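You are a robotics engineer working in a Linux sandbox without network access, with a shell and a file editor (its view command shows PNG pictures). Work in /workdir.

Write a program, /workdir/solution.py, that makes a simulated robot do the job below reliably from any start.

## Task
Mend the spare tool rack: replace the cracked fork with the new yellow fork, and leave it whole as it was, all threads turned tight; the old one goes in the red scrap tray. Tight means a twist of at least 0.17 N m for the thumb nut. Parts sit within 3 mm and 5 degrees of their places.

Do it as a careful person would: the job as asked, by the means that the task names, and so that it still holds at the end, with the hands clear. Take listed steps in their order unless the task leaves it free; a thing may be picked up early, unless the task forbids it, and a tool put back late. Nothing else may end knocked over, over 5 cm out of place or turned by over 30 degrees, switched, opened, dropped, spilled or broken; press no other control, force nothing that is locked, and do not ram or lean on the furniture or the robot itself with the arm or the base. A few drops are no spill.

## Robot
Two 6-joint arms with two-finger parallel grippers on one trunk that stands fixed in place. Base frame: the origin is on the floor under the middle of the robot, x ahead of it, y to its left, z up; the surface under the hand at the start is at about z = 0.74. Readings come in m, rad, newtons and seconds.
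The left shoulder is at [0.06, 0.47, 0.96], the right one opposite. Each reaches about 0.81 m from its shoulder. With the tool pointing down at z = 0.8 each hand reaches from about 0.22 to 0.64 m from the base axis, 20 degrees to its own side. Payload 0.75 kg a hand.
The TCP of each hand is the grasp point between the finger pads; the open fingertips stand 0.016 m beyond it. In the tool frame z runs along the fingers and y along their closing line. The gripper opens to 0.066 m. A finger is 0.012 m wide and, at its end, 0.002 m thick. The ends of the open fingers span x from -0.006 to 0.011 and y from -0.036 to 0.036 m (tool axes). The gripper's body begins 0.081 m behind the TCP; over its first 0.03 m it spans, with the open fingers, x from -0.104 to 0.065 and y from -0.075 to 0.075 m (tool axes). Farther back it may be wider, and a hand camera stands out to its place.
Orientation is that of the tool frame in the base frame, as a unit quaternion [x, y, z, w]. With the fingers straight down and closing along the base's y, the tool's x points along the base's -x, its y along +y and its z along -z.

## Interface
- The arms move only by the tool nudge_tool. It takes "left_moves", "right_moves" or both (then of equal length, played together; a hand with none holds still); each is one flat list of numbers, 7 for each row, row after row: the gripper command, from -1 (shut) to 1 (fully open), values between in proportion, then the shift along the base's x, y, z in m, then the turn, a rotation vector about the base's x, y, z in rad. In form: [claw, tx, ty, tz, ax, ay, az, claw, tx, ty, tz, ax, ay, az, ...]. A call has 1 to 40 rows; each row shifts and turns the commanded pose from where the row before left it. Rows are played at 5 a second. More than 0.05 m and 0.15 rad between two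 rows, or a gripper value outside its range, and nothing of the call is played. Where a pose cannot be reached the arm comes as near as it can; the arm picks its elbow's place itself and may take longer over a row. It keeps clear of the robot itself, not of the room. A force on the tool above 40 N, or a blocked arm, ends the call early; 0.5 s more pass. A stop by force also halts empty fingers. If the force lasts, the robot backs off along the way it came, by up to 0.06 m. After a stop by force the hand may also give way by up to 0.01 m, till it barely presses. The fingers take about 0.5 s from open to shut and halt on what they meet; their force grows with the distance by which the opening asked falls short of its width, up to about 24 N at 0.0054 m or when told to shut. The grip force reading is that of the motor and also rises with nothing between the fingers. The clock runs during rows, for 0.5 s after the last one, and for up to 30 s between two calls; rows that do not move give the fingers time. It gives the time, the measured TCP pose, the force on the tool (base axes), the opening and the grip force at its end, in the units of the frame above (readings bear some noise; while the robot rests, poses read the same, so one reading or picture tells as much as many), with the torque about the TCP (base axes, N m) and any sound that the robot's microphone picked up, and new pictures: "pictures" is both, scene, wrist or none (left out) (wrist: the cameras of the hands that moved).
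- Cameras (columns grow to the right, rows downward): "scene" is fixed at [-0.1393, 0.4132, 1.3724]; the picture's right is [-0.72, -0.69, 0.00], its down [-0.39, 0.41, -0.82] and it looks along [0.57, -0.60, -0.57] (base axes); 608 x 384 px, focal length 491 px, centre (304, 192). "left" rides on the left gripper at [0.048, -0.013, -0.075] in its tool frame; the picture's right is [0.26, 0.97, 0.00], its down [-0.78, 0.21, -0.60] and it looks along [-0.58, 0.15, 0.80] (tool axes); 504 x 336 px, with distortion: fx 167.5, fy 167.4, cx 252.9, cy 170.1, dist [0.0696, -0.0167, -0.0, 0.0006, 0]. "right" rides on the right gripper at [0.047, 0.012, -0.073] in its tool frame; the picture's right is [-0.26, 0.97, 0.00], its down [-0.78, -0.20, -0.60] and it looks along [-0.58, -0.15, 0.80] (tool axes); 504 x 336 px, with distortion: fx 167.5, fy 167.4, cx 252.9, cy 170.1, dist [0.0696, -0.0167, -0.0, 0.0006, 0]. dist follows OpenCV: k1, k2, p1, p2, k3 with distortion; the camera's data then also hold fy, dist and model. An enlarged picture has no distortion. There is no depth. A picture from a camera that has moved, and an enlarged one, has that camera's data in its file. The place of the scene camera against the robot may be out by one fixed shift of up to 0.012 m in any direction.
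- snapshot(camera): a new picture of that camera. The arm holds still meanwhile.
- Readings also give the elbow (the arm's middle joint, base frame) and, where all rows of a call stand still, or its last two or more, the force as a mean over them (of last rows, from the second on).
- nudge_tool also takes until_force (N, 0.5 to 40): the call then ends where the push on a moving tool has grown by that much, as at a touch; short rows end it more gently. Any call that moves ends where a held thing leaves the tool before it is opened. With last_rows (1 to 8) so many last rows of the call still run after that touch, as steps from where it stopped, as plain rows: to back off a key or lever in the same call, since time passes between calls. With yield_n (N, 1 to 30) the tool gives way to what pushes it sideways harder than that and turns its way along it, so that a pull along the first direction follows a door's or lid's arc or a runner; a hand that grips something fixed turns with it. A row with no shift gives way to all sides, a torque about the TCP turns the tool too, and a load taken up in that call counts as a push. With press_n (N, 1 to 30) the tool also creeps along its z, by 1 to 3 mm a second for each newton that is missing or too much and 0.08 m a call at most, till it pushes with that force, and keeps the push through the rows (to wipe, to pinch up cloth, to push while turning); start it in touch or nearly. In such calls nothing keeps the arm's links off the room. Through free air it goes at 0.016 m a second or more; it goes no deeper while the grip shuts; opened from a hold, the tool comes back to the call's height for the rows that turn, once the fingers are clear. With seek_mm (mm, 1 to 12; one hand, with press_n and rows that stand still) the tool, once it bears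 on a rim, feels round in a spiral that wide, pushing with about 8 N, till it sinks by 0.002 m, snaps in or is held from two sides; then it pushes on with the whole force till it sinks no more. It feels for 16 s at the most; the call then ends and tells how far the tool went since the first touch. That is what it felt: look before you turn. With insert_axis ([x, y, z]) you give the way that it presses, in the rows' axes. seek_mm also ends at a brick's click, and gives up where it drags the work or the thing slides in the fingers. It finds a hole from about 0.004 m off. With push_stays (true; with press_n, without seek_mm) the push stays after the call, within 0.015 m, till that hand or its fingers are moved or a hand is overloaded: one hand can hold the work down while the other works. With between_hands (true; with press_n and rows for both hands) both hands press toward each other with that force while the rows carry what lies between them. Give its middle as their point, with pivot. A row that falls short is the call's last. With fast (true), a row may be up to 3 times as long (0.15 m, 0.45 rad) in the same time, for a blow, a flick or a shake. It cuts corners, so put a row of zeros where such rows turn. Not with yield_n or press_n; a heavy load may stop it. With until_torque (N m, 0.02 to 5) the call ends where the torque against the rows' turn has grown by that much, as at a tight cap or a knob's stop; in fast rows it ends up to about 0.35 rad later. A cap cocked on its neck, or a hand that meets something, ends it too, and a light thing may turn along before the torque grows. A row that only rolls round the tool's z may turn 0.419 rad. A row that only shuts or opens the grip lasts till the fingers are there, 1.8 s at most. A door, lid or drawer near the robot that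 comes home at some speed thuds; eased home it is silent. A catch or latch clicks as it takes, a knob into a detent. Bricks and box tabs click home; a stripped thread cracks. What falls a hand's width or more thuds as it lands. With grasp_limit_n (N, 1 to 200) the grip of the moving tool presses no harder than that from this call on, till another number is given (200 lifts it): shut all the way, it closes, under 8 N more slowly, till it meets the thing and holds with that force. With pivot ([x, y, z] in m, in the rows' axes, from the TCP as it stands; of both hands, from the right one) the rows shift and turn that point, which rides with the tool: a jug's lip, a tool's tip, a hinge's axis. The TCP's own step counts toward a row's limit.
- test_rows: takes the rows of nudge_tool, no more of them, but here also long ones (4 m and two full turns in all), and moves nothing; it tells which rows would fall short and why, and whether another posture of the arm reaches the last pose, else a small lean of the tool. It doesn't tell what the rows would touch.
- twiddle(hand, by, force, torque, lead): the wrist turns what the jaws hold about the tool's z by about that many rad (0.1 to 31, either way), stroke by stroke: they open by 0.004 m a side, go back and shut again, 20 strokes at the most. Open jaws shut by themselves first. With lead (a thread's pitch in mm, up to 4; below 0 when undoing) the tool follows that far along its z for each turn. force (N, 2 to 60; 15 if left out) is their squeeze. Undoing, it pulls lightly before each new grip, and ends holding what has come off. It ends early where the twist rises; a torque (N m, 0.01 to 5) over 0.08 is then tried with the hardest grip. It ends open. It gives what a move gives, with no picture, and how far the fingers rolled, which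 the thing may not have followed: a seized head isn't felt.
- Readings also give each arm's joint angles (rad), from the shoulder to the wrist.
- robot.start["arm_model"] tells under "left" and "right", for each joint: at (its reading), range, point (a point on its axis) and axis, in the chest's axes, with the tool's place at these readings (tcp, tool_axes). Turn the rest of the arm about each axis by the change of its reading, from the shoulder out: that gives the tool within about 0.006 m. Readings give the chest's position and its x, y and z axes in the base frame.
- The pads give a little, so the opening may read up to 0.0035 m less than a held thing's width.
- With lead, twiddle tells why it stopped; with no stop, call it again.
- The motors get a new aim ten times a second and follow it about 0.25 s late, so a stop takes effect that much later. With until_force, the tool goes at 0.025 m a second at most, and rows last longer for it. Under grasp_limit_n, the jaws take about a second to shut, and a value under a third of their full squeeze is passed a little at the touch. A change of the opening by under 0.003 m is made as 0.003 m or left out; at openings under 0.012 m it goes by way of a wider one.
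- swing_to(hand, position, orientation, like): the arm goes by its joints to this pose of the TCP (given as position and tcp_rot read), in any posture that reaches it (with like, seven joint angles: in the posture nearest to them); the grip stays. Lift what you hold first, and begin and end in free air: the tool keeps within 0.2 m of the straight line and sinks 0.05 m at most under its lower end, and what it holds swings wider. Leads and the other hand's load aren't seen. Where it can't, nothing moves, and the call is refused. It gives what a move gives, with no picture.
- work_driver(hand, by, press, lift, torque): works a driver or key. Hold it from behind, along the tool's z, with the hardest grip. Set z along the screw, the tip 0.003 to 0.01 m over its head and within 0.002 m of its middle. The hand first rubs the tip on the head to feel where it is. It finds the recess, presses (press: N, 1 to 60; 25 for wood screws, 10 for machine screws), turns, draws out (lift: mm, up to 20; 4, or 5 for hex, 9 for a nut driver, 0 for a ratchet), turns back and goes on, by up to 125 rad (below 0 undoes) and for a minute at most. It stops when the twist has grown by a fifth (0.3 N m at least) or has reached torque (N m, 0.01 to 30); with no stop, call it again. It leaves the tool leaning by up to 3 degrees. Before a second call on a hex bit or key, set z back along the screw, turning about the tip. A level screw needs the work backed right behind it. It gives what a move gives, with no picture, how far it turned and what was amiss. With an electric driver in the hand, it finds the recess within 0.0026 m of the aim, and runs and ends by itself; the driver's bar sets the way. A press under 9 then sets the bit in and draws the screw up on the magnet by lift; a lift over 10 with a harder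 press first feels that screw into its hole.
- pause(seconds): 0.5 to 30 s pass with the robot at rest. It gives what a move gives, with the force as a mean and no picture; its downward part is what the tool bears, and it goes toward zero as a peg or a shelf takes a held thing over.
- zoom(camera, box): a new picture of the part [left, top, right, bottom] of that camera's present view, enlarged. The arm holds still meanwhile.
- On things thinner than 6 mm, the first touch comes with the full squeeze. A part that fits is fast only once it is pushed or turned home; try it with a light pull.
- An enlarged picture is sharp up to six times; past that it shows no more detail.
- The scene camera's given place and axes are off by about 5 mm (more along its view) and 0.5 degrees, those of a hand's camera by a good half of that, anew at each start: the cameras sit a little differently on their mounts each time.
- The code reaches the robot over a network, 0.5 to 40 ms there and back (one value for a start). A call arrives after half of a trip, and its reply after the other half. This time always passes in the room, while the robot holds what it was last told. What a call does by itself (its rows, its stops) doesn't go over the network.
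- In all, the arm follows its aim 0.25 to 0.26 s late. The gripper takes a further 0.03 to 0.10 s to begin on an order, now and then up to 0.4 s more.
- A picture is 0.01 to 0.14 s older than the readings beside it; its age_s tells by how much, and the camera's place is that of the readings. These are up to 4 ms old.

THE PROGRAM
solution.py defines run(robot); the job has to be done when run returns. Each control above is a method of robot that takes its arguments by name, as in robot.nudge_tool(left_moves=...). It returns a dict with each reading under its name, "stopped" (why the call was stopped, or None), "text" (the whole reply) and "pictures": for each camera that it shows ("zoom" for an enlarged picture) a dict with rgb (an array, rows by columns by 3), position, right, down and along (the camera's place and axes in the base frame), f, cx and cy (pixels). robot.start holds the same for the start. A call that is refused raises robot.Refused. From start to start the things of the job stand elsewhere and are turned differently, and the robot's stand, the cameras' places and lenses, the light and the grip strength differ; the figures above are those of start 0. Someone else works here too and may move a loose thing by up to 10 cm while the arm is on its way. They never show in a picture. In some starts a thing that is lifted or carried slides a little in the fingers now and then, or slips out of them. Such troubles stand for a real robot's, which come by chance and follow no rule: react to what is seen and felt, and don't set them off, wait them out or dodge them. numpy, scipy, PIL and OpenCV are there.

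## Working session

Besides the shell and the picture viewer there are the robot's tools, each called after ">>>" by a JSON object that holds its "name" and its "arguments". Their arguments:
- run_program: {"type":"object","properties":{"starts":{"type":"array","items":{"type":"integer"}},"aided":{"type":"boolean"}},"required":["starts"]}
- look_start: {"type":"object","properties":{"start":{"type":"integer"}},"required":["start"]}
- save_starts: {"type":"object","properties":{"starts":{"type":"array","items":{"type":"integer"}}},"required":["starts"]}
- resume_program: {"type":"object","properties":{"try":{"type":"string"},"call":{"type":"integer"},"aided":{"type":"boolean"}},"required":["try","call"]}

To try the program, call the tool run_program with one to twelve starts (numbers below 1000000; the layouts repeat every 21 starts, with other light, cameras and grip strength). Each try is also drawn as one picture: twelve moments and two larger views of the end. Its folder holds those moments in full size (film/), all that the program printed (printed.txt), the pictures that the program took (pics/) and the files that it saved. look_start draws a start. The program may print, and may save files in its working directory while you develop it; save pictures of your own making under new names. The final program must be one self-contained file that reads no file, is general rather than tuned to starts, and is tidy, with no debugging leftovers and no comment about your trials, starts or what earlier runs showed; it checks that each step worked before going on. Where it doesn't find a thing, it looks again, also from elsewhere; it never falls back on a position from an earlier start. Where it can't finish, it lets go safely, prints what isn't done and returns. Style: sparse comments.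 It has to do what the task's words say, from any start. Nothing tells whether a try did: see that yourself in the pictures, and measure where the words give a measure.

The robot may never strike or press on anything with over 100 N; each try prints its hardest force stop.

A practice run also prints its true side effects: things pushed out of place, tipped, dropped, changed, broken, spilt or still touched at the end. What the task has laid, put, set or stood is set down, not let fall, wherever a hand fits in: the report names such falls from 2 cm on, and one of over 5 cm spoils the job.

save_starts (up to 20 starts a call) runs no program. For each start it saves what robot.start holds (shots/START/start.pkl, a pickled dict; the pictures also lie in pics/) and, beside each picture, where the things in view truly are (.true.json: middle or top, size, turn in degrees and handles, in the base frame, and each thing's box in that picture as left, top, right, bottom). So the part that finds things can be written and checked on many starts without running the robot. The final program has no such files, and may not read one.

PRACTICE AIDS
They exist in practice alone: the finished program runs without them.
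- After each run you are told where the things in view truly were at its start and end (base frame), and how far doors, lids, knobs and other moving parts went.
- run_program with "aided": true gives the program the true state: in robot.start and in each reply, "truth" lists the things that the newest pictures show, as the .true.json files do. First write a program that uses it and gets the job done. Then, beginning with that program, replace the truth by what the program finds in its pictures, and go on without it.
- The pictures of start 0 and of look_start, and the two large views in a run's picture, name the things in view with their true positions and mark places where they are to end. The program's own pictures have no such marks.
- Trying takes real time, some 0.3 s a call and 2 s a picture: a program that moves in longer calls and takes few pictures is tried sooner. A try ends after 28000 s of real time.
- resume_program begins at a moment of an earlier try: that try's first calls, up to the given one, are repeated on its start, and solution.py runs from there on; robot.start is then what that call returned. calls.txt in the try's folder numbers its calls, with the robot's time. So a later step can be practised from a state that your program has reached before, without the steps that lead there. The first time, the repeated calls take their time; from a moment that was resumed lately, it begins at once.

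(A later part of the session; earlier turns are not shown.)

```bash
cd /workdir; cat src/plan.py src/world.py
```

```text
from itertools import islice, product
from eye import *


def shell(mesh, step=.018):
    """Points on the surface of a mesh's bounding box."""
    low, high = mesh.verts.min(0), mesh.verts.max(0)
    P = np.stack(np.meshgrid(*[np.linspace(a, b, int((b - a) / step) + 2) for a, b in zip(low, high)]), -1).reshape(-1, 3)
    return P[((P == low) | (P == high)).any(1)]


def points_of(parts):
    return np.concatenate([np.zeros((0, 3))] + [apply(L, shell(m)) for m, L in parts])


BODY_BOXES = [box(*size, UNKNOWN) for size in ((-25, 31, -75, 75, -124, -97), (-115, -25, -24, 24, -166, -108),
                                                (31, 62, -26, 26, -116, -86), (-35, 35, -35, 35, -250, -124))]
BODY = np.concatenate([shell(m, step) for m, step in zip(BODY_BOXES, (.016, .02, .012, .03))])
JAWS, FOREARM_BOX = box(-26, 25, -50, 50, -97, 0, UNKNOWN), box(-30, 330, -35, 35, -35, 35, UNKNOWN)
FINGER_POINTS = np.concatenate([shell(box(*size, UNKNOWN), step) for size, step in (
    ((-10, 7, 1, 9, -15.1, -15), .016), ((-16, 10, 3, 16, -30.1, -30), .016), ((-26, 25, 4, 27, -97, -54), .022))])
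# The instruction board behind the rack and the neighbouring job to its right.
KEEP_OUT = [(box(0, 100, -220, 220, -130, 350, UNKNOWN), shift(.076) @ turn(y=.48)),
            (box(55, 200, -220, 220, -105, -40, UNKNOWN), np.eye(4)),
            (box(-250, 300, -900, -470, -105, 30, UNKNOWN), np.eye(4))]
PLATFORM = box(-300, 185, -800, 800, 0, 835, UNKNOWN)


class Room:
    """Obstacles as boxes, and an arm's distance from them."""

    def __init__(self, parts):
        low, high = (np.array([f(m.verts, axis=0) for m, _ in parts]) for f in (np.min, np.max))
        back = np.array([inv(L) for _, L in parts])
        self.axes = back[:, :3, :3].reshape(-1, 3).T.astype(np.float32)
        self.offset = (back[:, :3, 3] - (low + high) / 2).ravel().astype(np.float32)
        self.half = ((high - low) / 2).ravel().astype(np.float32)

    def distance(self, P):
        d = (np.abs(P.astype(np.float32) @ self.axes + self.offset) - self.half).reshape(len(P), -1, 3)
        outside = np.maximum(d, 0)
        square = np.einsum('ijk,ijk->ij', outside, outside).min(1, initial=1)
        return np.sqrt(square) if square.all() else np.sqrt(square) + np.minimum(d.max(2).min(1), 0)

    def clearance(self, hand, q, width, extra=()):
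        """Least distance of the hand, its forearm and extra points of the hand from the obstacles."""
        T, F = hand.tip_at(q), hand.frames(q)
        jaw = FINGER_POINTS + (0, width / 2, 0)
        P = apply(T, np.concatenate([jaw, jaw * (1, -1, 1), BODY, np.reshape(extra, (-1, 3))]))
        forearm = apply(T @ inv(F[5] @ shift(HAND) @ WRIST_TO_TOOL @ TIP), np.linspace(F[2][:3, 3], F[3][:3, 3], 8))
        d = self.distance(np.concatenate([P, forearm]))
        return min(2 * d[:2 * len(jaw)].min(), d[2 * len(jaw):-8].min(), d[-8:].min() - .04)

    def rate(self, hand, poses, width):
        """Above 0 if the hand can take all these poses; 1 if it does so with ease."""
        score = 1.
        for T in poses:
            q = hand.joints(T)
            if q is None:
                return 0.
            score = min(score, (q[2] - LIMITS[2, 0]) / .2, (q - LIMITS[:, 0]).min() / .2, (LIMITS[:, 1] - q).min() / .2,
                        (self.clearance(hand, q, width) - .003) / .01)
            if score <= 0:
                return 0.
        return score

    def route(self, hand, T, width, extra=()):
        """Joint path to T that keeps clear of the obstacles."""
        goal = hand.path([T])[0]
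        tips = np.array([(x, y * (width / 2 + .002), 0) for x in (-.005, .005) for y in (-1, 1)])
        extra = np.concatenate([tips, np.reshape(extra, (-1, 3))])
        ends = [(q, self.clearance(hand, q, width, extra) - .001) for q in (hand.q, goal)]
        need = lambda q: min(.015, *[room + .15 * np.linalg.norm((q - end) * LEVERS) for end, room in ends])
        best = -.008, None
        for poses in detours(hand.tip, T):
            path = joint_path([q for q in (hand.q, *map(hand.joints, poses), goal) if q is not None])
            spare = 1.
            for q in path:
                spare = min(spare, self.clearance(hand, q, width, extra) - need(q))
                if spare <= best[0]:
                    break
            if spare >= 0:
                return path
            best = max(best, (spare, path), key=first)
        if best[1] is None:
            raise Trouble('there is no free way')
        return best[1]


def detours(start, goal):
    """Poses to go by: first higher ones nearer to the robot, then any."""
    lift = lambda A, x, z: shift(min(x - A[0, 3], 0), 0, max(z - A[2, 3], 0)) @ A
    for x, z in [(1, -1)] + [(x, z) for z in (-.06, -.02, .03, .08, .13, .18) for x in (1, -.16, -.21)]:
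        legs = [[lift(A, 1, z), A @ shift(z=-.05), lift(A, x, -1) if x < 0 else shift(-.04) @ A] for A in (start, goal)]
        for A, B in product(*legs):
            yield A, lift(A, x, z), lift(B, x, z), B
    for near, far, last in np.random.default_rng(0).uniform((-.1, -.1, 0), (.05, .1, .15), (500, 3, 3)):
        yield shift(*near / 2) @ start, shift(*2 * far) @ between(start, goal, .5), shift(*last / 2) @ goal


def joint_path(stops, step=.025):
    path = []
    for a, b in zip(stops, stops[1:]):
        length = max(np.linalg.norm((b - a) * LEVERS), abs(b - a).max() * step / .12)
        if length > 1e-4:
            path += list(np.linspace(a, b, int(length / step) + 2)[1:])
    return path or stops[-1:]
from collections import namedtuple
from find import *
from plan import *

TABLE_AREA = (-.25, .11, -.5, .37)
# How far the hand can lean either way before one of its cameras meets the table (degrees).
TILTS = (-30, 46)


class Grasp(namedtuple('Grasp', 'hand T width')):
    """A hand, the pose of its fingertips on a part, and the part's width there."""

    @property
    def opening(self):
        return min(self.width + .012, OPEN)


class Part:
    def __init__(self, name, meshes, home=None, width=0., grip=(0, 0, 0), depth=0., turns=(0,)):
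        self.name, self.meshes, self.home, self.width = name, meshes, home, width
        self.grip, self.depth, self.turns = shift(*grip), depth, turns
        self.T, self.mounted, self.hold, self.lie = home, home is not None, None, 0

    @property
    def height(self):
        return max(m.verts[:, 2].max() for m in self.meshes)

    @property
    def hand(self):
        return self.hold and self.hold.hand

    @property
    def pose(self):
        return self.hand.tip @ inv(self.hold.T) if self.hold else self.T

    def items(self, T=np.eye(4)):
        return [(m, T) for m in self.meshes]

    def grasp(self, hand, tilt, azimuth=0):
        return Grasp(hand, self.grip @ tool((0, 0, 0), azimuth, tilt) @ shift(z=self.depth), self.width)


class Nut(Part):
    """A thumb nut; its frame stays level, and lie counts the quarter turns by which it has tipped over."""

    def __init__(self, y):
        super().__init__('thumb nut', [NUT], shift(0, y, FORK_H + STRIP_H), .022, depth=.002)
        self.stroke, self.tight = None, True
        self.rest(0)

    def rest(self, lie):
        self.lie, self.meshes, self.grip = lie, [NUT_SHAPES[lie]], shift(z=(.009, .0105, .0075)[lie])
        self.turns = range(0, 360, 180 if lie == 1 else 15)

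    def tipping_grasps(self, hands):
        """Grasps that lean as far toward the nut's top as the table allows."""
        return [self.grasp(hand, tilt, a + 180 * (tilt > 0)) for tilt in TILTS[::-1]
                for a in ([0] if self.lie == 1 else self.turns) for hand in hands]

    def tip_up(self):
        T = self.hold.T
        T = NUT_LIES[self.lie - 1] @ inv(NUT_LIES[self.lie]) @ turn(z=-np.arctan2(-T[1, 2], -T[0, 2])) @ T
        self.hold = self.hold._replace(T=T)
        self.rest(self.lie - 1)


class World(Rig):
    """What is known of the rack and the loose parts, in the frame of the cracked fork's station."""

    def __init__(self, robot):
        super().__init__(robot)
        self.middle, self.orange = 0., {}
        self.old = Part('cracked fork', [OLD_FORK], shift(), .064, (-.005, 0, .0045))
        self.new = Part('new fork', [FORK], shift(), .064, (-.005, 0, .0045))
        self.strip = Part('clamp strip', [STRIP], shift(0, 0, FORK_H), .062, (0, 0, .0045), 0, (0, 180))
        self.nuts = [Nut(STUD_Y), Nut(-STUD_Y)]
        self.holder = Part('tool holder', HOLDER, shift(SEAT_X), .03, (0, 0, .021), .004)
        self.tray = Part('scrap tray', TRAY)
        self.new.T, self.new.mounted = None, False
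        self.parts = [self.old, self.new, self.strip, *self.nuts, self.holder, self.tray]

    def items(self, wanted):
        """The rack's fixed meshes and those of the wanted parts, with their poses."""
        out = [(m, shift(0, self.middle)) for m in (RAIL, BASE, TABLE_TOP)] + [(STUD, shift(0, y)) for y in (STUD_Y, -STUD_Y)]
        for y in self.middle + np.array([-PITCH, 0, PITCH]):
            out += station(y) if abs(y) > .01 else []
        return out + [item for p in self.parts if p.pose is not None and wanted(p) for item in p.items(p.pose)]

    def held(self, hand):
        return [item for p in self.parts if p.hand is hand for item in p.items(inv(p.hold.T))]

    def in_hand(self, hand):
        return next((p for p in self.parts if p.hand is hand), None)

    def other(self, hand):
        return self.hands[hand is self.hands[0]]

    def room(self, hand, *skip, alone=False, other_at=None):
        parts = self.items(lambda p: p.hand is not hand and p not in skip) + [(PLATFORM, hand.base)]
        parts += [(m, shift(0, self.middle) @ L) for m, L in KEEP_OUT]
        if not alone:
            other = self.other(hand)
            q = other.q if other_at is None else other_at
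            parts += [(m, other.tip_at(q)) for m in BODY_BOXES + [JAWS]] + [(FOREARM_BOX, other.base @ other.frames(q)[2])]
        return Room(parts)

    def look(self, hand, least=.5):
        return hand.locate(self.items(lambda p: p.mounted), self.held(hand), least=least) > least

    def around(self, hand, part):
        """Everything but the part, as the hand's camera would see it."""
        hands = [hand] + [part.hand] * (part.hand is self.other(hand))
        jaws = [(m, h.tip @ L) for h in hands for m, L in fingers(h.width)]
        return self.items(lambda p: p is not part) + [(SHADE, shift(0, self.middle))] + jaws

    def close_up(self, hand, items, margin):
        P = apply(inv(hand.tip @ hand.mount), points_of(items))
        uv = P[:, :2] / np.maximum(P[:, 2:], .02)
        pad = margin / max(P[:, 2].min(), .04)
        low, high = np.clip([uv.min(0) - pad, uv.max(0) + pad], (-1.3, -1.), (1.3, .8)) * 168 + (252, 169)
        half = np.clip(max((high - low) / (3, 2)), 50, 150) * np.array([1.5, 1])
        centre = np.clip((low + high) / 2, half, (504, 336) - half)
        return hand.look([int(v) for v in np.r_[centre - half, centre + half]])

    def measure(self, hand, part, spread, margin=.012, firm=False):
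        """The part's pose by a close picture, and how well that fits; a farther pose has to fit clearly better."""
        views = [(self.close_up(hand, part.items(part.pose), margin), hand.tip @ hand.mount)]
        others = self.around(hand, part)
        pivot, best = part.hold.T if part.hold else part.grip, (None, -1)
        for scale, reaches in [(1e-6, (4,))] * firm + [(.05, (8, 4, 3)), (1, (30, 16, 8, 4, 3))]:
            found = fit(views, part.items(), part.pose, spread * scale, others, reaches, pivot)[:2]
            best = found if found[1] > best[1] + .08 else best
        return best

    def travel(self, hand, T, width=None):
        for _ in range(3):
            hand.anchor()
            load = points_of(self.held(hand))
            path = self.room(hand).route(hand, T, max(hand.width, width or 0), load)
            done = hand.follow(joint_path([hand.q] + path, .016) if len(load) else path)
            self.check_hold(hand)
            if done:
                if gap(hand.tip, T)[0] > .008:
                    hand.swing(path[-1] - hand.lag(path[-1], 0))
                if width is not None:
                    hand.grip(width)
                return
        raise Trouble(f'the {hand.name} arm is blocked')

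    def check_hold(self, hand):
        for part in self.parts:
            if part.hand is hand and hand.width < .4 * part.hold.width:
                part.T, part.hold, hand.load = part.pose, None, 0.
                raise Lost(part)

    def withdraw(self, hand):
        self.travel(hand, hand.base @ stand_by(hand))

    def make_way(self, hand):
        other = self.other(hand)
        if not self.held(other) and gap(other.read, stand_by(other))[0] > .08:
            self.withdraw(other)

    def find_rack(self, hand):
        forks = [(FORK, shift(0, k * PITCH)) for k in (-1, 0, 1)]
        side, other = -hand.sign, self.other(hand)
        if other.name in self.orange:
            poses = [inv(hand.base) @ tool((x, self.middle + side * y, z), 15 * hand.sign, tilt)
                     for x, y, z, tilt in ((-.18, .05, .18, 30), (-.22, .1, .17, 40), (-.17, .12, .2, 20), (-.26, .03, .15, 50))]
        else:
            poses = [tool((x, side * y, z), 0, tilt) for x, y, z, tilt in
                     ((.29, .13, 1.06, 28), (.25, .25, 1.09, 20), (.3, 0, 1.06, 35), (.24, .13, 1.1, 15), (.3, .35, 1.08, 35))]
        calibrated = False
        for q in [hand.solve(T @ inv(TIP)) for T in poses]:
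            if q[2] < LIMITS[2, 0]:
                continue
            hand.swing(q)
            calibrated = calibrated or hand.calibrate()
            if not calibrated:
                continue
            view, best = hand.look(FULL), (.55, None)
            C, jaws = hand.read @ TIP @ hand.mount, [(m, hand.read @ TIP @ L) for m, L in fingers(hand.width)]
            for score, T in candidates(view, C, forks, RAIL_Z, (.15, .75, -.5, .5), np.radians(np.arange(-72, 73, 4)), jaws):
                if score > .12:
                    G, share, _ = fit([(view, C)], rack_parts(), T, spread_of(*[.02] * 3, *[.06] * 3), jaws, (24, 16, 10, 6, 3))
                    best = max(best, (share, G), key=first)
            if best[1] is None:
                continue
            reds = np.array([redness(view, C, best[1] @ L) for _, L in forks])
            if np.isnan(reds).any() or reds.max() < np.median(reds) + .12:
                continue
            self.middle = (1 - reds.argmax()) * PITCH
            hand.base = inv(level(best[1], RAIL_Z) @ shift(0, -self.middle))
            seen = hand.base @ best[1] @ shift(0, -self.middle)
            if hand.locate(self.items(lambda p: p.mounted), view=view, guess=seen) > .55:
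                self.orange[hand.name] = (reds.max() + np.median(reds)) / 2
                if other.name not in self.orange:
                    other.base = hand.base
                return True
        hand.swing(hand.solve(stand_by(hand)))
        return False

    def survey(self, hand, count):
        """Look at the rack from those postures in which the hand's pose is the least certain."""
        room = self.room(hand)
        poses = [tool((-.05, self.middle, 0), a * hand.sign, tilt) @ turn(z=roll) @ shift(z=-back)
                 for a in (-25, 15, 55) for tilt, back in ((12, .15), (35, .16), (58, .14)) for roll in (-1.2, 0, 1.2)]
        poses = [T for T in poses if room.rate(hand, [T], OPEN) >= 1 and room.clearance(hand, hand.joints(T), OPEN) > .03]
        for _ in range(min(count, len(poses))):
            doubts = [hand.doubt(hand.solve(inv(hand.base) @ T @ inv(TIP)) - hand.x[6:12]) for T in poses]
            T = poses.pop(int(np.argmax(doubts)))
            if hand.joints(T) is not None:
                self.travel(hand, T)
                self.look(hand, .6)

    def spot(self, hand, part, view):
        """Look for a loose part on the table in a picture."""
        C, others = hand.tip @ hand.mount, self.around(hand, part)
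        yaws = np.radians(np.arange(0, 360 / len(part.turns), 5)) if part not in self.nuts else [0.]
        hiding = [item for item in others if item[0] is not TABLE_TOP]
        best = 1.15, None
        for score, T in candidates(view, C, part.items(), TABLE_Z, TABLE_AREA, yaws, hiding):
            if score < .3:
                break
            G, share, _ = fit([(view, C)], part.items(), T, spread_of(.008, .008, .002, .01, .01, .08), others, (10, 6, 3))
            self.note(f'spot {score:.2f} {share:.2f}', hand, hand.tip, part)
            if part in (self.old, self.new) and (redness(view, C, G) > self.orange[hand.name]) != (part is self.old):
                continue
            best = max(best, (score + share * (share > .4), G), key=first)
        if best[1] is not None:
            part.T = level(best[1], TABLE_Z)
        return best[1] is not None

    def look_for(self, hands, part, place):
        """Look for a part from above a place on the table."""
        rooms = {hand: self.room(hand, alone=not self.held(self.other(hand))) for hand in hands}
        for tilt, azimuth, hand in product((0, 10, 20, 30, 40), (0, 30, 60), hands):
            T = tool((*place, TABLE_Z), azimuth * hand.sign, tilt) @ shift(z=-.22 / np.cos(np.radians(tilt)))
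            if rooms[hand].rate(hand, [T], OPEN) > .7:
                self.make_way(hand)
                self.travel(hand, T, None if self.held(hand) else OPEN)
                return self.spot(hand, part, hand.look(FULL))
        return False

    def search(self, hands, part):
        """Look over the table, at the last known place first, until a loose part is found."""
        near = np.array([-.17, self.middle]) if part.T is None else part.T[:2, 3]
        places, part.T = [np.clip(near, (-.19, -.42), (0, .3))], None
        for xs, y0 in (((-.17, -.04), -.36), ((-.22, -.1, .02), -.28)):
            grid = [(x, y + self.middle) for x in xs for y in np.arange(y0, .33, .16) if x < -.09 or abs(y) > .16]
            places += sorted(grid, key=lambda p: np.linalg.norm(p - near))
        for place in places:
            for again in range(4):
                if not self.look_for(hands, part, place):
                    break
                place, moved = part.T[:2, 3], np.linalg.norm(part.T[:2, 3] - place)
                if again and moved < .015:
                    return
        raise Gone(f'the {part.name} is not to be seen')


class Gone(Trouble):
    pass


class Lost(Trouble):
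    def __init__(self, part):
        super().__init__(f'the {part.name} is not where it should be')
        self.part = part


def stand_by(hand):
    return tool((.26, -.36 * hand.sign, 1.07), 0, 10)


def off_the_table(G):
    """The fingertips' pose, pitched back to a lean that the table allows."""
    tilt = np.degrees(np.arctan2(-G[2, 0], -G[2, 2]))
    return G @ turn(y=np.radians(tilt - np.clip(tilt, *TILTS)))


def level(T, z):
    return shift(*T[:2, 3], z) @ turn(z=np.arctan2(T[1, 0], T[0, 0]))
```

```bash
cd /workdir; sed -n 332,640p src/job.py
```

```text
            hand.grip(.003)
            hand.settle(raised(T, .015), .002)
            hand.sink(T, .002)
            hand.move(pull @ T, .003)
            hand.move(raised(hand.tip, .03), .006)
            self.search(self.free_hands(), fork)
        return True

    def fetch(self, part, options):
        """True once the part is held in one of these grasps; a nut that has tipped over is stood up first."""
        ways = lambda: part.tipping_grasps(self.free_hands(part)) if part.lie else options
        if not part.hold:
            if not (self.stage(part, ways()) and self.take(part, self.best_grasp(part.T, ways(), self.rooms(part))[1])):
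                return False
            self.lift(part)
            if part.lie:
                part.tip_up()
                self.park(part, ways())
        return bool(part.hold)

    def park(self, part, options=()):
        for _ in range(3):
            if not part.hold or self.set_down(part, self.free_place(part, options)):
                return True
            self.take_stock(part.hand)
        raise Trouble(f'the {part.name} cannot be put down')

    def take_stock(self, hand):
        """Find again all that lies on the table."""
        for part in self.parts:
            if not (part.mounted or part.hold):
                self.search(self.free_hands() or [hand], part)

    def dismount(self, part):
        """Take a part off the studs and put it aside."""
        if part.mounted and part in self.nuts:
            self.unscrew(part)
        elif part.mounted and self.take(part, self.rack_options(part)[0]):
            self.lift(part)
        if part.mounted:
            return False
        return self.put_away() if part is self.old else self.park(part, self.rack_options(part))

    def put_on(self, part, seat, yaw=0.):
        """Lower a held part over the studs until it rests at the height of its seat."""
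        hand, over, misses = part.hand, shift(*part.home[:2, 3], STUD_TOP + .004) @ turn(z=yaw), 0
        self.make_way(hand)
        if gap(hand.tip, self.aim(part, over))[0] > .02:
            self.travel(hand, raised(self.aim(part, over), .02))
            self.look(hand)
        hand.settle(raised(self.aim(part, over), .005), .002)
        for _ in range(20):
            self.sight_rack(hand)
            self.inspect(part)
            G = shift(*np.multiply(PROBES[misses % len(PROBES)], MM)) @ self.aim(part, over)
            hand.sink(G)
            self.note('over', hand, G, part)
            self.lower(hand, G, over[2, 3] - seat + .004)
            self.note('probe', hand, G, part)
            if part.pose[2, 3] < min(seat + .0035, (seat + STUD_TOP) / 2):
                return
            misses += np.linalg.norm((hand.tip - G)[:2, 3]) < .001
            hand.move(raised(G, .005), .003)
        raise Trouble(f'the {part.name} does not go onto the studs')

    def mount(self, part):
        if part.mounted:
            return True
        if not self.fetch(part, self.rack_options(part)):
            return False
        hand = part.hand
        self.put_on(part, part.home[2, 3], np.pi * (abs(azimuth_of(part.hold.T)) > np.pi / 2))
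        self.release(part)
        part.T, part.mounted = part.home, True
        hand.move(raised(hand.tip, STUD_TOP + .008 - hand.tip[2, 3]), .004)
        self.sight_rack(hand)
        T, share = self.measure(hand, part, LOOSE, firm=True)
        self.note('lies', hand, hand.tip, part)
        if share < .4 or gap(T, part.home)[0] > .006:
            raise Lost(part)
        return True

    def plan_strokes(self, nut):
        """Tilt, middle azimuth, half swing and half roll of the stroke that turns this nut by the most notches."""
        hand, room = self.worker, self.station_room(nut)

        def free(stroke, phase, bend):
            poses = [self.nut_pose(nut, stroke, phase, z) for z in (nut.home[2, 3], STUD_TOP + .003)]
            return room.rate(hand, poses, NUT_OPENING) > .35 and hand.joints(poses[0])[2] > LIMITS[2, 0] + bend

        azimuths = np.arange(-96, 97, 6) + 30 * hand.sign
        for bend in (.28, .18, .07):
            best = 0, None
            for tilt in range(4, 42, 2):
                ok = np.flatnonzero(np.diff([0] + [free((tilt, a, 0, 0), 0, bend) for a in azimuths] + [0])).reshape(-1, 2)
                if not len(ok) or best[0] == 4:
                    continue
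                low, high = azimuths[max(ok, key=np.diff) - (0, 1)]
                most = np.degrees(np.arcsin(min(np.sin(np.radians(SIDE_TILT)) / np.sin(np.radians(tilt)), 1)))
                for notches in range(best[0] + 1, 5):
                    swing = min(high - low, notches * NOTCH) / 2
                    plan = tilt, (low + high) / 2, swing, notches * NOTCH / 2 - swing
                    if swing >= 15 and plan[3] <= most and all(free(plan, s, bend) for s in (-1, -.5, .5, 1)):
                        best = notches, plan
            if best[0]:
                return best[1]
        raise Trouble('a thumb nut is out of reach')

    def nut_pose(self, nut, plan, phase, z=None):
        tilt, azimuth, swing, roll = plan
        z = nut.T[2, 3] if z is None else z
        return shift(*nut.home[:2, 3], z) @ nut.grasp(self.worker, tilt, azimuth + phase * swing).T @ turn(z=-np.radians(phase * roll))

    def sweep(self, nut, plan, start, end, width, step=8., **options):
        n = int(abs(end - start) * (plan[2] + plan[3]) / step) + 1
        poses = [self.nut_pose(nut, plan, s) for s in np.linspace(start, end, n + 1)[1:]]
        return self.worker.follow(self.worker.path(poses), width=width, rest=1, **options)

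    def reach_nut(self, nut, plan):
        hand = self.worker
        self.make_way(hand)
        self.travel(hand, self.nut_pose(nut, plan, 0, STUD_TOP + .012) @ shift(z=-.03), NUT_OPENING)
        self.sight(hand, nut)
        hand.settle(self.nut_pose(nut, plan, 0) @ shift(z=-.018), .0015)
        self.sight(hand, nut)
        T, share = self.measure(hand, nut, ON_STUD, firm=True)
        if share < .4:
            raise Lost(nut)
        self.screw(nut, np.clip(nut.T[2, 3], T[2, 3] - .0015, T[2, 3] + .0015))
        hand.settle(self.nut_pose(nut, plan, 0))

    def screw(self, nut, z):
        nut.T = shift(*nut.home[:2, 3], np.clip(z, nut.home[2, 3], THREAD_TOP))

    def leave_nut(self):
        hand = self.worker
        hand.relax()
        hand.grip(NUT_OPENING)
        hand.move(raised(hand.tip, .025), .006)

    def wind_back(self, nut, plan, start, end):
        """Go back with open fingers; True if the hand ends at the right height."""
        hand, T = self.worker, self.nut_pose(nut, plan, end)
        self.sweep(nut, plan, start, end, NUT_OPENING, 12.)
        hand.settle(T, .0015, tries=3)
        hand.settle(T, .003, tries=4)
        self.note('ready', hand, T, nut)
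        return abs(hand.tip[2, 3] - T[2, 3]) < .003

    def turn_nut(self, nut, plan, start, end):
        """Turn the nut with shut fingers; False if the hand is stopped or loses it."""
        done = self.sweep(nut, plan, start, end, 0)
        self.screw(nut, nut.T[2, 3] + round((end - start) * (plan[2] + plan[3]) / NOTCH) * NOTCH / 360 * LEAD)
        self.note('turned', self.worker, self.nut_pose(nut, plan, end), nut)
        return done and self.worker.width > nut.width - .004

    def comes_off(self, nut):
        hand, start = self.worker, self.worker.tip
        for height in (.004, .007):
            hand.move(raised(start, height), .005)
            self.note('pulled', hand, start, nut)
            if hand.tip[2, 3] > start[2, 3] + .003:
                return True
        hand.move(start, .005)
        return False

    def unscrew(self, nut):
        """Turn the nut up its stud until a light pull takes it off."""
        hand, plan, phase, nut.tight = self.worker, nut.stroke, 0, False
        self.note(f'plan {plan}', hand, hand.tip, nut)
        self.reach_nut(nut, plan)
        for _ in range(int(9 * 180 / (plan[2] + plan[3]))):
            self.wind_back(nut, plan, phase, -1)
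            phase, height = 1, hand.tip[2, 3]
            if not self.turn_nut(nut, plan, -1, 1):
                break
            risen = hand.tip[2, 3] - height
            held = Grasp(hand, inv(raised(nut.T, max(risen, 0))) @ hand.tip, nut.width)
            if risen > .003 or nut.T[2, 3] > THREAD_TOP - .0001 and self.comes_off(nut):
                nut.hold = held
                return self.lift(nut)
        self.leave_nut()

    def start_nut(self, nut):
        if nut.mounted:
            return True
        if not self.fetch(nut, self.rack_options(nut)):
            return False
        tilt, azimuth, swing, _ = nut.stroke
        phase, plan = min(1, 30 / swing), (tilt, azimuth, swing, 0)
        self.put_on(nut, THREAD_TOP, np.radians(azimuth + phase * swing) - azimuth_of(nut.hold.T))
        self.screw(nut, THREAD_TOP - .002)
        self.turn_nut(nut, plan, phase, -1)
        self.check_hold(self.worker)
        self.screw(nut, THREAD_TOP - (phase + 1) * swing / 360 * LEAD)
        nut.hold, nut.mounted = None, True
        self.leave_nut()
        return True

    def twist_nut(self, nut, plan):
        """One stroke in short steps, cut short once the twist is past its peak; gives that twist and the phase."""
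        hand, peak = self.worker, 0.
        phases = np.linspace(1, -1, int(plan[2] / 3) + 1)
        for start, end in zip(phases, phases[1:]):
            holds = self.turn_nut(nut, plan, start, end)
            now = hand.torque @ hand.read[:3, 2] / hand.read[2, 2]
            peak = max(peak, now)
            self.note(f'twist {now:.2f}', hand, self.nut_pose(nut, plan, end), nut)
            drift = np.linalg.norm((hand.tip - self.nut_pose(nut, plan, end))[:2, 3])
            if not holds or drift > .005 or peak > 1.5 * TIGHT or peak > max(TIGHT, now + .04):
                break
        hand.relax()
        return peak, end

    def tighten(self, nut):
        if not self.start_nut(nut):
            return False
        plan, phase, firm = nut.stroke, 0, 0
        self.reach_nut(nut, plan)
        while nut.T[2, 3] - (plan[2] + plan[3]) / 180 * LEAD > nut.home[2, 3] + .0004:
            self.wind_back(nut, plan, phase, 1)
            if not self.turn_nut(nut, plan, 1, -1):
                self.leave_nut()
                return False
            phase = -1
        # The twist reads true only while the hand swings about the stud without rolling.
        short = plan[0], plan[1], min(plan[2], 24), 0
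        phase *= plan[2] / short[2]
        for _ in range(20):
            level_grip = self.wind_back(nut, short, phase, 1)
            peak, phase = self.twist_nut(nut, short)
            self.note('true', self.worker, self.worker.tip, nut)
            firm = firm + level_grip if peak > TIGHT else 0
            if firm == 3 or self.worker.width < nut.width - .004:
                break
        self.leave_nut()
        nut.tight = firm == 3
        return nut.tight

    def pull_holder(self):
        hand, holder = self.worker, self.holder
        if not holder.mounted:
            return True
        room = self.room(hand, holder, alone=True)
        options = [holder.grasp(hand, tilt, hand.sign * a) for tilt in (59, 52, 66, 45) for a in (25, 20, 30, 10, 0, 40)]
        score, self.low_grasp = max(((room.rate(hand, [holder.T @ g.T, shift(-.09) @ holder.T @ g.T], .045), g)
                                     for g in options), key=first)
        if not score:
            raise Trouble('the tool holder is out of reach')
        if not holder.hold:
            G = holder.T @ self.low_grasp.T
            self.make_way(hand)
            self.travel(hand, G @ shift(z=-.07), .05)
            self.sight_rack(hand)
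            hand.settle(G @ shift(z=-.025), .002)
            self.sight_rack(hand)
            hand.settle(G)
            if not self.grip_holder(self.low_grasp):
                return False
            self.attach(holder, self.low_grasp)
        G, hand.load = holder.home @ holder.hold.T, HOLDER_WEIGHT
        for force in (0, 3, 6, 10):
            hand.move(shift(-.03) @ G, .004, force=force * hand.base[:3, :3].T @ (-1, 0, 0))
            self.note(f'pull {force}', hand, G, holder)
            self.check_hold(hand)
            if hand.tip[0, 3] < G[0, 3] - .022:
                holder.mounted = False
                hand.move(shift(-.085) @ G, .006)
                self.note('out', hand, G, holder)
                return True
        raise Trouble('the tool holder does not come out')

    def grip_holder(self, grasp):
        hand = grasp.hand
        if abs(hand.grip(0) - grasp.width) < .0035:
            return True
        hand.grip(grasp.opening)
        hand.move(hand.tip @ shift(z=-.06), .01)
        return False

    def glide(self, hand, T):
        """The straight joint path that carries the holder upright to T, or None."""
        path = [hand.joints(G) for G in hand.line(T @ self.holder.hold.T, .008)]
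        if any(q is None for q in path) or abs(np.diff([hand.q] + path, axis=0)).max() > .2:
            return None
        room, load = self.room(hand), points_of(self.held(hand))
        if all(room.clearance(hand, q, hand.width, load) > .008 for q in path[len(path) // 4:]):
            return path

    def offer_holder(self):
        """Bring the holder to where the other hand can bear it."""
        hand, helper = self.worker, self.helper
        places = [shift(x, -helper.sign * y, .01) @ turn(z=np.radians(hand.sign * a))
                  for y in np.arange(0, .25, .03) for x in (-.17, -.2) for a in (0, 20, -20, 40, 60)]
        for T in sorted(places, key=lambda T: round(max(self.lever(helper, T), .54), 2)):
            path = self.glide(hand, T)
            if path and self.knob_grasp(T, path[-1])[0] > .7:
                done = hand.follow(path)
                self.check_hold(hand)
                self.inspect(self.holder)
                return done
        raise Trouble('there is no room to hand the tool holder over')

    def knob_grasp(self, T, worker_at=None):
        hand = self.helper
        room = self.room(hand, self.holder, other_at=worker_at)
        inward = apply(hand.base, hand.shoulder) - T[:3, 3]
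        azimuth = np.degrees(np.arctan2(-inward[1], -inward[0]))
        options = [inv(T) @ tool(apply(T, (0, 0, KNOB_Z)), azimuth + a * hand.sign, tilt) @ shift(z=.009)
```

```bash
cd /workdir; cat src/arm.py src/eye.py src/find.py src/model.py
```

```text
import numpy as np
from scipy.spatial.transform import Rotation as Rot
from vis import *

UPPER, FOREARM, HAND = np.array([.06, 0, .3]), .3, .1997
LIMITS = np.array([[-3.0, 3.0], [-1.75, 1.17], [.5, 3.0], [-2.9, 2.9], [.15, 2.12], [-3.0, 3.0]])
STIFFNESS = np.array([43, 265, 227, 78, 37, 10.4])
LEVERS = np.array([.55, .55, .4, .2, .2, .05])
WRIST_TO_TOOL = turn(y=np.pi / 2)
OPEN = .066


class Trouble(Exception):
    pass


def between(A, B, t):
    v = Rot.from_matrix(B[:3, :3] @ A[:3, :3].T).as_rotvec()
    return pose(turn(*t * v)[:3, :3] @ A[:3, :3], A[:3, 3] + t * (B[:3, 3] - A[:3, 3]))


def gap(A, B):
    d = untwist(inv(A) @ B)
    return np.linalg.norm(d[:3]), np.linalg.norm(d[3:])


class Chain:
    def __init__(self, name):
        self.name, self.sign = name, -1 if name == 'left' else 1
        self.shoulder = np.array([.06, -.47 * self.sign, .96])

    def frames(self, q):
        s = self.sign
        steps = [turn(y=q[1]), shift(*UPPER) @ turn(y=q[2] - np.pi / 2), shift(FOREARM) @ turn(x=s * q[3]),
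                 turn(y=q[4]), turn(x=s * q[5])]
        out = [pose(None, self.shoulder) @ turn(z=s * q[0])]
        for step in steps:
            out.append(out[-1] @ step)
        return out

    def fk(self, q):
        return self.frames(q)[-1] @ shift(HAND) @ WRIST_TO_TOOL

    def torques(self, q, force, reach=HAND):
        """Joint torques of a force (base axes) that acts this far from the wrist."""
        F, s = self.frames(q), self.sign
        axes = [s * F[0][:3, 2], F[1][:3, 1], F[2][:3, 1], s * F[3][:3, 0], F[4][:3, 1], s * F[5][:3, 0]]
        return (np.cross(apply(F[5], (reach, 0, 0)) - np.array(F)[:, :3, 3], force) * axes).sum(1)

    def solve(self, T):
        v = T[:3, 3] - HAND * T[:3, 2] - self.shoulder
        upper, offset = np.linalg.norm(UPPER), np.arctan2(UPPER[0], UPPER[2])
        bend = np.arccos(np.clip((v @ v - upper ** 2 - FOREARM ** 2) / (2 * upper * FOREARM), -1, 1))
        rise = np.arctan2(v[2], np.hypot(*v[:2])) \
            + np.arctan2(FOREARM * np.sin(bend), upper + FOREARM * np.cos(bend))
        waist, lean, elbow = np.arctan2(v[1], v[0]), np.pi / 2 - rise - offset, bend + offset
        A = (inv(turn(z=waist) @ turn(y=lean + elbow - np.pi / 2)) @ T @ inv(WRIST_TO_TOOL))[:3, :3]
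        return np.array([self.sign * waist, lean, elbow, self.sign * np.arctan2(A[1, 0], -A[2, 0]),
                         np.arccos(np.clip(A[0, 0], -1, 1)), self.sign * np.arctan2(A[0, 1], A[0, 2])])


class Arm(Chain):
    """Steers an arm by its joints, making up for their sag and friction."""

    def __init__(self, rig, name):
        super().__init__(name)
        self.rig, self.claw, self.load = rig, 1., 0.
        self.trim = np.zeros((2, 6))
        self.note(rig.robot.start)
        self.cmd, self.nudges = self.q.copy(), 0

    def note(self, reply):
        get = lambda key: reply[f'{self.name}_{key}']
        self.read = pose(Rot.from_quat(get('tcp_rot')).as_matrix(), get('position'))
        self.q, self.width, self.force = self.solve(self.read), get('width'), np.array(get('ft_force'))
        self.torque = np.array(get('torque'))

    def lag(self, q, way):
        """How far each joint stays beyond its command when it goes up (1), down (-1) or stands (0)."""
        lever = self.torques(q, (0, 0, -1), .1)
        middle = MM * (np.array([0, -2, 7, 0, 0, 0]) + np.array([0, 53, 0, 60, 30, 0]) * lever)
        half = MM * (np.array([2.3, 5, 9, 4, 5.5, 4.5]) + np.array([0, 30, 0, 0, 0, 0]) * abs(lever))
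        weight = self.torques(q, (0, 0, -self.load)) / STIFFNESS
        return middle + weight - way * half + (1 + way) / 2 * self.trim[0] + (1 - way) / 2 * self.trim[1]

    def swing(self, q):
        T = self.fk(q)
        self.rig.call('swing_to', hand=self.name, position=T[:3, 3].tolist(), like=np.insert(q, 2, 0).tolist(),
                      orientation=Rot.from_matrix(T[:3, :3]).as_quat().tolist())
        self.cmd, self.nudges = q.copy(), 0

    def anchor(self):
        """Give the command afresh, since small errors add up from one nudge to the next."""
        if self.nudges > 4:
            self.swing(self.cmd)

    def play(self, steps, **options):
        """Play (joint command, opening) steps; False if the robot stopped early."""
        rows, last = [], self.fk(self.cmd)
        for q, width in steps:
            T = self.fk(q)
            d, a = T[:3, 3] - last[:3, 3], Rot.from_matrix(T[:3, :3] @ last[:3, :3].T).as_rotvec()
            n = int(max(np.linalg.norm(d) / .048, np.linalg.norm(a) / .145)) + 1
            self.claw = self.claw if width is None else float(np.clip(2 * width / OPEN - 1, -1, 1))
            rows += [([self.claw, *np.round(d / n, 7), *np.round(a / n, 7)], q)] * n
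            last = T
        for k in range(0, len(rows), 40):
            flat = [float(x) for row, _ in rows[k:k + 40] for x in row]
            reply = self.rig.call('nudge_tool', **{self.name + '_moves': flat}, pictures='none', **options)
            self.cmd, self.nudges = rows[k:k + 40][-1][1].copy(), self.nudges + 1
            if reply['stopped']:
                print(f'{self.name} hand: {reply["stopped"]}')
                self.swing(self.q - self.lag(self.q, 0))
                return False
        return True

    def steps(self, path, force=(0, 0, 0), slack=.0003):
        """Commands that take the joints along a path, and the way each joint last went."""
        out, q, way = [], self.q, np.zeros(6)
        for k, aim in enumerate(path):
            ahead = path[min(k + 2, len(path) - 1)] - q
            new = np.where((abs(ahead) * LEVERS > slack) | (way * ahead > 0), np.sign(ahead), 0)
            push = self.torques(aim, force) / STIFFNESS
            if k == 0:
                out.append((q - self.lag(q, new) + push, None))
            way, q = new, np.where(new * (aim - q) > 0, aim, q)
            out.append((q - self.lag(q, way) + push, None))
        return out, way

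    def follow(self, path, rest=2, learn=0., force=(0, 0, 0), slack=.0003, width=None, **options):
        steps, way = self.steps(path, force, slack)
        first = [] if width is None else [(self.cmd, width)]
        done = self.play(first + steps + steps[-1:] * rest, **options)
        if done:
            miss = np.clip(self.q - path[-1], -.01, .01)
            self.trim = np.clip(self.trim + learn * miss * [way > 0, way < 0], -.018, .018)
        return done

    def grip(self, width, **options):
        self.play([(self.cmd, width)], **options)
        return self.width

    def relax(self):
        self.play([(self.q - self.lag(self.q, 0), None)])
from arm import *
from model import *

FULL, WIDE, TIPS = (20, 0, 484, 309), (60, 10, 444, 266), (170, 90, 340, 203)
TIP = shift(.003, 0, .016)
# What the motors' readings may be off by: the rack's pose, the joints' zeros, their give, and a local rest.
DOUBT = np.array([.02, .02, .006, .005, .005, .06] + [.03] * 6 + [.01, .05, .03, .03] + [.0006] * 3 + [.002] * 3)


def tool(p, azimuth=0, tilt=0):
    """Pose of the fingertips at p, the hand leaning by tilt toward -x turned by azimuth (degrees)."""
    return pose(None, p) @ turn(z=np.radians(azimuth)) @ turn(y=np.pi - np.radians(tilt))


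class Hand(Arm):
    """An arm that learns from its camera where its fingertips truly are in the rack's frame."""

    def __init__(self, rig, name):
        super().__init__(rig, name)
        self.camera = inv(self.read) @ View(rig.robot.start['pictures'][name]).T
        self.mount, self.base = inv(TIP) @ self.camera, np.eye(4)
        self.x, self.P, self.seen_at = np.zeros(len(DOUBT)), np.diag(DOUBT ** 2), self.q

    def tip_at(self, q, x=None):
        x = self.x if x is None else x
        give = np.r_[0, x[12:16], 0] * self.torques(q, (0, 0, -1), .1)
        return twist(x[:6]) @ self.base @ self.fk(q + x[6:12] + give) @ TIP @ twist(x[16:] * self.nearness(q))

    def nearness(self, q):
        return np.exp(-np.sum(np.square(q - self.seen_at)) / .3)

    @property
    def tip(self):
        return self.tip_at(self.q)

    def joints(self, T):
        """The joint readings that put the fingertips at T, or None."""
        aim = inv(twist(self.x[:6]) @ self.base)
        exact = self.solve(aim @ T @ inv(TIP))
        if exact[2] < LIMITS[2, 0] - .05:
            return None
        q = exact - self.x[6:12]
        for _ in range(2):
            q = q + exact - self.solve(aim @ self.tip_at(q) @ inv(TIP))
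        return q if (q > LIMITS[:, 0]).all() and (q < LIMITS[:, 1]).all() else None

    def path(self, poses):
        out = [self.joints(T) for T in poses]
        if any(q is None for q in out):
            raise Trouble('a pose is out of reach')
        return out

    def line(self, T, step=.02, start=None):
        start = self.tip if start is None else start
        d, a = gap(start, T)
        n = int(max(d / step, a / (6 * step))) + 1
        return [between(start, T, (k + 1) / n) for k in range(n)]

    def move(self, T, step=.02, **options):
        return self.follow(self.path(self.line(T, step)), **options)

    def settle(self, T, tolerance=.0008, point=(0, 0, 0), tries=6):
        """Move to T in free air until a point of the hand is within the tolerance."""
        miss = lambda: np.linalg.norm(apply(self.tip, point) - apply(T, point))
        for _ in range(tries):
            self.anchor()
            if miss() < tolerance and gap(self.tip, T)[1] < 15 * tolerance:
                break
            self.move(T, .006 if miss() < .03 else .02, learn=.35 if miss() < .03 else 0, slack=tolerance / 2)
        return miss()

    def sink(self, T, tolerance=.0007):
        """Come down onto T in free air, so that the joints can go on downward without turning back."""
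        for _ in range(4):
            self.move(raised(T, .005), .004, learn=.2)
            self.anchor()
            self.move(T, .003, learn=.4)
            if np.linalg.norm((self.tip - T)[:3, 3] * (1, 1, .3)) < tolerance:
                break

    def look(self, box=WIDE):
        view = View(self.rig.robot.zoom(camera=self.name, box=list(box))['pictures']['zoom'])
        self.read = view.T @ inv(self.camera)
        self.q = self.solve(self.read)
        return view

    def calibrate(self):
        view, parts = self.look(TIPS), fingers(self.width)
        along = self.mount[:3, 2]
        for seed in (0, .006, -.006, .012, -.012):
            K, share, _ = fit([(view, self.mount)], parts, pose(None, seed * along), spread_of(*[.005] * 3, *[.003] * 3),
                              reaches=(36, 24, 12, 6, 3, 3), pivot=self.mount)
            if share > .8:
                self.mount = inv(K) @ self.mount
                return True
        return False

    def jacobian(self, q):
        back = inv(self.tip_at(q))
        return np.array([untwist(back @ self.tip_at(q, self.x + 1e-5 * e)) / 1e-5 for e in np.eye(len(DOUBT))]).T

    def doubt(self, q):
        J = self.jacobian(q)
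        return np.sqrt(np.diag(J @ self.P @ J.T) @ [1, 1, 1, .01, .01, .01])

    def locate(self, parts, held=(), view=None, least=.55, guess=None):
        """Correct the hand's own pose by a picture of the rack; returns how well the picture fitted."""
        view = view or self.look()
        keep = np.r_[np.ones(16), np.full(6, .9 * self.nearness(self.q))]
        self.x, self.P = self.x * keep, self.P * np.outer(keep, keep) + np.diag((1 - keep ** 2) * DOUBT ** 2)
        self.seen_at = self.q
        T, J = self.tip, self.jacobian(self.q)
        S = J @ self.P @ J.T
        others = [(m, T @ L) for m, L in fingers(self.width) + list(held)]
        for reaches in [(10, 5, 3)] * int(guess is not None or self.doubt(self.q) < .003) + [(30, 20, 12, 6, 3), (50, 36, 24, 16, 10, 6, 3)]:
            G, share, left = fit([(view, T @ self.mount)], parts, np.eye(4), S, others, reaches, T, guess)
            if share > least:
                gain = self.P @ J.T @ np.linalg.inv(S)
                self.x = self.x + gain @ untwist(inv(T) @ inv(G) @ T)
                self.P = self.P - gain @ (S - left) @ gain.T
                break
        return share


class Rig:
    def __init__(self, robot):
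        self.robot = robot
        self.hands = [Hand(self, name) for name in ('left', 'right')]

    def call(self, control, **arguments):
        try:
            reply = getattr(self.robot, control)(**arguments)
        except self.robot.Refused as refusal:
            raise Trouble(f'the robot refuses: {refusal}') from None
        for hand in self.hands:
            hand.note(reply)
        return reply
from model import *

CELL, UNSEEN = .0025, .3


def likeness(view, look, hidden):
    """How much each pixel looks like the material rather than like the table, from 0 to 1."""
    table = ~hidden & (view.yellow > .2) & (view.yellow < .7)
    lighter, redder = (image - (np.median(image[table]) if table.any() else 0)
                       for image in (view.bright, view.red - .6 * view.yellow))
    if look == RED:
        like = (redder - .12) / .12
    elif look == DARK:
        like = np.minimum((-lighter - .15) / .3, (.45 - view.yellow) / .15)
    else:
        like = np.minimum((view.yellow + .3 * np.clip(lighter, 0, 1) - .52) / .2, (1. - view.red) / .2)
    return np.where(hidden, UNSEEN, np.clip(like, 0, 1)).astype(np.float32)


def stencil(parts, yaw):
    """Kernel that weighs the parts, seen from above, against a band around them."""
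    size = int(max(np.linalg.norm(apply(L, m.verts)[:, :2], axis=1).max() for m, L in parts) / CELL) + 12
    inner = np.zeros((2 * size + 1,) * 2, np.uint8)
    for mesh, L in parts:
        P = apply(turn(z=yaw) @ L, mesh.verts)[:, :2] / CELL + size
        for face in mesh.faces:
            cv2.fillPoly(inner, [np.round(P[face] * 16).astype(np.int32)], 1, shift=4)
    band = cv2.dilate(inner, None, iterations=max(4, int(np.sqrt(inner.sum()) / 5) - 1)) - inner
    inner = cv2.erode(inner, np.ones((2, 2), np.uint8))
    return (inner / inner.sum() - band / band.sum()).astype(np.float32)


def candidates(view, C, parts, z, area, yaws, others=()):
    """Scores and poses, best first, at which level parts with their base at height z match the picture."""
    index, _ = render(view, [(m, inv(C) @ L) for m, L in others])
    hidden = cv2.dilate((index >= 0).astype(np.uint8), np.ones((7, 7), np.uint8)) > 0
    xs, ys = np.arange(*area[:2], CELL), np.arange(*area[2:], CELL)
    height = z + .6 * max(m.verts[:, 2].max() for m, _ in parts)
    P = apply(inv(C), np.stack([*np.meshgrid(xs, ys), np.full((len(ys), len(xs)), height)], -1))
    uv = np.clip(view.project(P), -10, 2000).astype(np.float32)
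    plan = cv2.remap(likeness(view, parts[0][0].look, hidden), uv[..., 0], uv[..., 1], cv2.INTER_LINEAR,
                     borderValue=UNSEEN)
    scores = np.array([cv2.filter2D(plan, -1, stencil(parts, yaw), borderType=cv2.BORDER_CONSTANT) for yaw in yaws])
    best, out = scores.max(0), []
    for _ in range(3):
        j, i = np.unravel_index(best.argmax(), best.shape)
        out.append((best[j, i], shift(xs[i], ys[j], z) @ turn(z=yaws[scores[:, j, i].argmax()])))
        best[max(j - 8, 0):j + 9, max(i - 8, 0):i + 9] = -1
    return out


def redness(view, C, T):
    """The hue of the plate of a fork at T: the redder, the higher."""
    spots = np.array([(x, y, FORK_H) for x in (-.034, -.028, -.022, -.016) for y in (-.026, -.019, -.012, .012, .019, .026)])
    uv = view.project(apply(inv(C) @ T, spots))
    red, yellow = (map_coordinates(im, uv.T[::-1], order=1, mode='constant') for im in (view.red, view.yellow))
    seen = yellow > .45
    return np.median(red[seen] / yellow[seen]) if seen.sum() > 3 else np.nan
from vis import *

# Rack frame: origin between the studs of the middle fork on the rail's top, x to the back, z up.
PITCH, STUD_Y, SEAT_X, TABLE_Z, RAIL_Z = .1085, .022, -.057, -.105, .845
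FORK_H, STRIP_H, FLAT, KNOB_Z = .009, .008, .0215, .0776


def fork_mesh(look):
    arc = [(-57 + 19 * np.cos(a), 19 * np.sin(a)) for a in np.linspace(np.pi / 2, .39, 6)]
    half = [(25, 32), (-62, 31.9), (-80, 31.4), (-98, 30.3), (-99.7, 28.5), (-99.7, 24), (-98, 22.3),
            (-74.5, 16.1), (-62, 18.9)] + arc + [(-28, 6.1)]
    return prism(half + [(x, -y) for x, y in half[::-1]], 0, 9, look)


FORK, OLD_FORK = fork_mesh(YELLOW), fork_mesh(ORANGE)
STRIP = box(-9, 9, -31, 31, 0, 8, DARK, .7)
NUT = lathe([(7, 0), (7, 4), (11, 4.01), (11, 14)], BRASS, .7)
# From the nut's own frame to a level one on the table, as it stands, lies on its side or lies on its head.
NUT_LIES = [shift(z=h) @ turn(y=k * np.pi / 2) @ shift(z=-.009) for k, h in enumerate((.009, .0105, .005))]
NUT_SHAPES = [Mesh(apply(L, NUT.verts) / MM, NUT.faces, BRASS, NUT.trust) for L in NUT_LIES]
STUD = lathe([(3, 0), (3, 26.5), (2, 28)], STEEL, 0, 10)
RAIL = box(-33, 25, -154, 154, -99, 0, WHITE, .3)
BASE = box(-37.5, 32, -179, 179, -105, -99, DARK, .3)
HOLDER = [lathe([(15.4, 12), (8.6, 60)], STEEL, .3),
          lathe([(23, 9), (23, 12)], STEEL, .3),
          lathe([(18, -2), (18, 9)], STEEL, 0),
          lathe([(23, -5), (23, -2)], STEEL, 0),
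          lathe([(12, -15), (12, -5)], STEEL, 0),
          lathe([(8, 60.5), (7.8, 64.6), (4, 64.61), (4, 74.5), (5.7, 76), (5.7, 79.3), (4, 81.6)], DARK, .5, 12),
          lathe([(17, -42), (17, -20)], DARK, .3),
          lathe([(5, -75), (5, -42)], BRASS, 0, 8)]
SHADE = box(25, 74, -200, 200, -105, -15, DARK, 0)
TABLE_TOP = box(-250, 60, -700, 350, -200, -105, TABLE, 0)
TRAY = [box(-79, 79, -61, 61, 0, 2, RED), box(-79, -75, -61, 61, 0, 25, RED), box(75, 79, -61, 61, 0, 25, RED),
        box(-79, 79, -61, -57, 0, 25, RED), box(-79, 79, 57, 61, 0, 25, RED)]


def station(y, fork=FORK, strip=True, nuts=(-1, 1), holder=True):
    parts = [(STUD, shift(0, y + s * STUD_Y)) for s in (-1, 1) if s not in nuts]
    parts += [(NUT, shift(0, y + s * STUD_Y, FORK_H + STRIP_H)) for s in nuts]
    parts += [(fork, shift(0, y))] if fork else []
    parts += [(STRIP, shift(0, y, FORK_H))] if strip else []
    return parts + ([(m, shift(SEAT_X, y)) for m in HOLDER] if holder else [])


def rack_parts(**middle):
    return station(0, **middle) + station(PITCH) + station(-PITCH) + [(m, np.eye(4)) for m in (RAIL, BASE, TABLE_TOP)]


def finger_meshes(s):
    flip = lambda ring: [(x, s * y, z) for x, y, z in ring[::s]]
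    tip = loft([flip([(-13.1, 3, -14), (13.4, 3, -14), (13.4, 15.9, -14), (-6, 14, -14)]),
                flip([(-2.1, 0, 15.9), (7.7, 0, 16), (7.7, 1.95, 16), (-2.1, 1.95, 15.9)])], FINGER)
    neck = [(-12.5, 3.3, -13), (13, 3.3, -13), (13, 15, -13), (-25, 6, -50), (17, 6, -38), (17, 27, -38), (-20, 25, -50)]
    root = [(-22, 6, -50), (-22, 26, -50)] + [(x, y, z) for x, z in ((18, -35), (28, -42), (28, -52), (20, -82), (-16, -82))
                                              for y in (4, 27)]
    return [tip] + [hull(flip(part), FINGER, 0) for part in (neck, root)]


FINGERS = {s: finger_meshes(s) for s in (-1, 1)}


def fingers(width):
    return [(m, shift(-.003, s * width / 2, -.016)) for s in (-1, 1) for m in FINGERS[s]]
```

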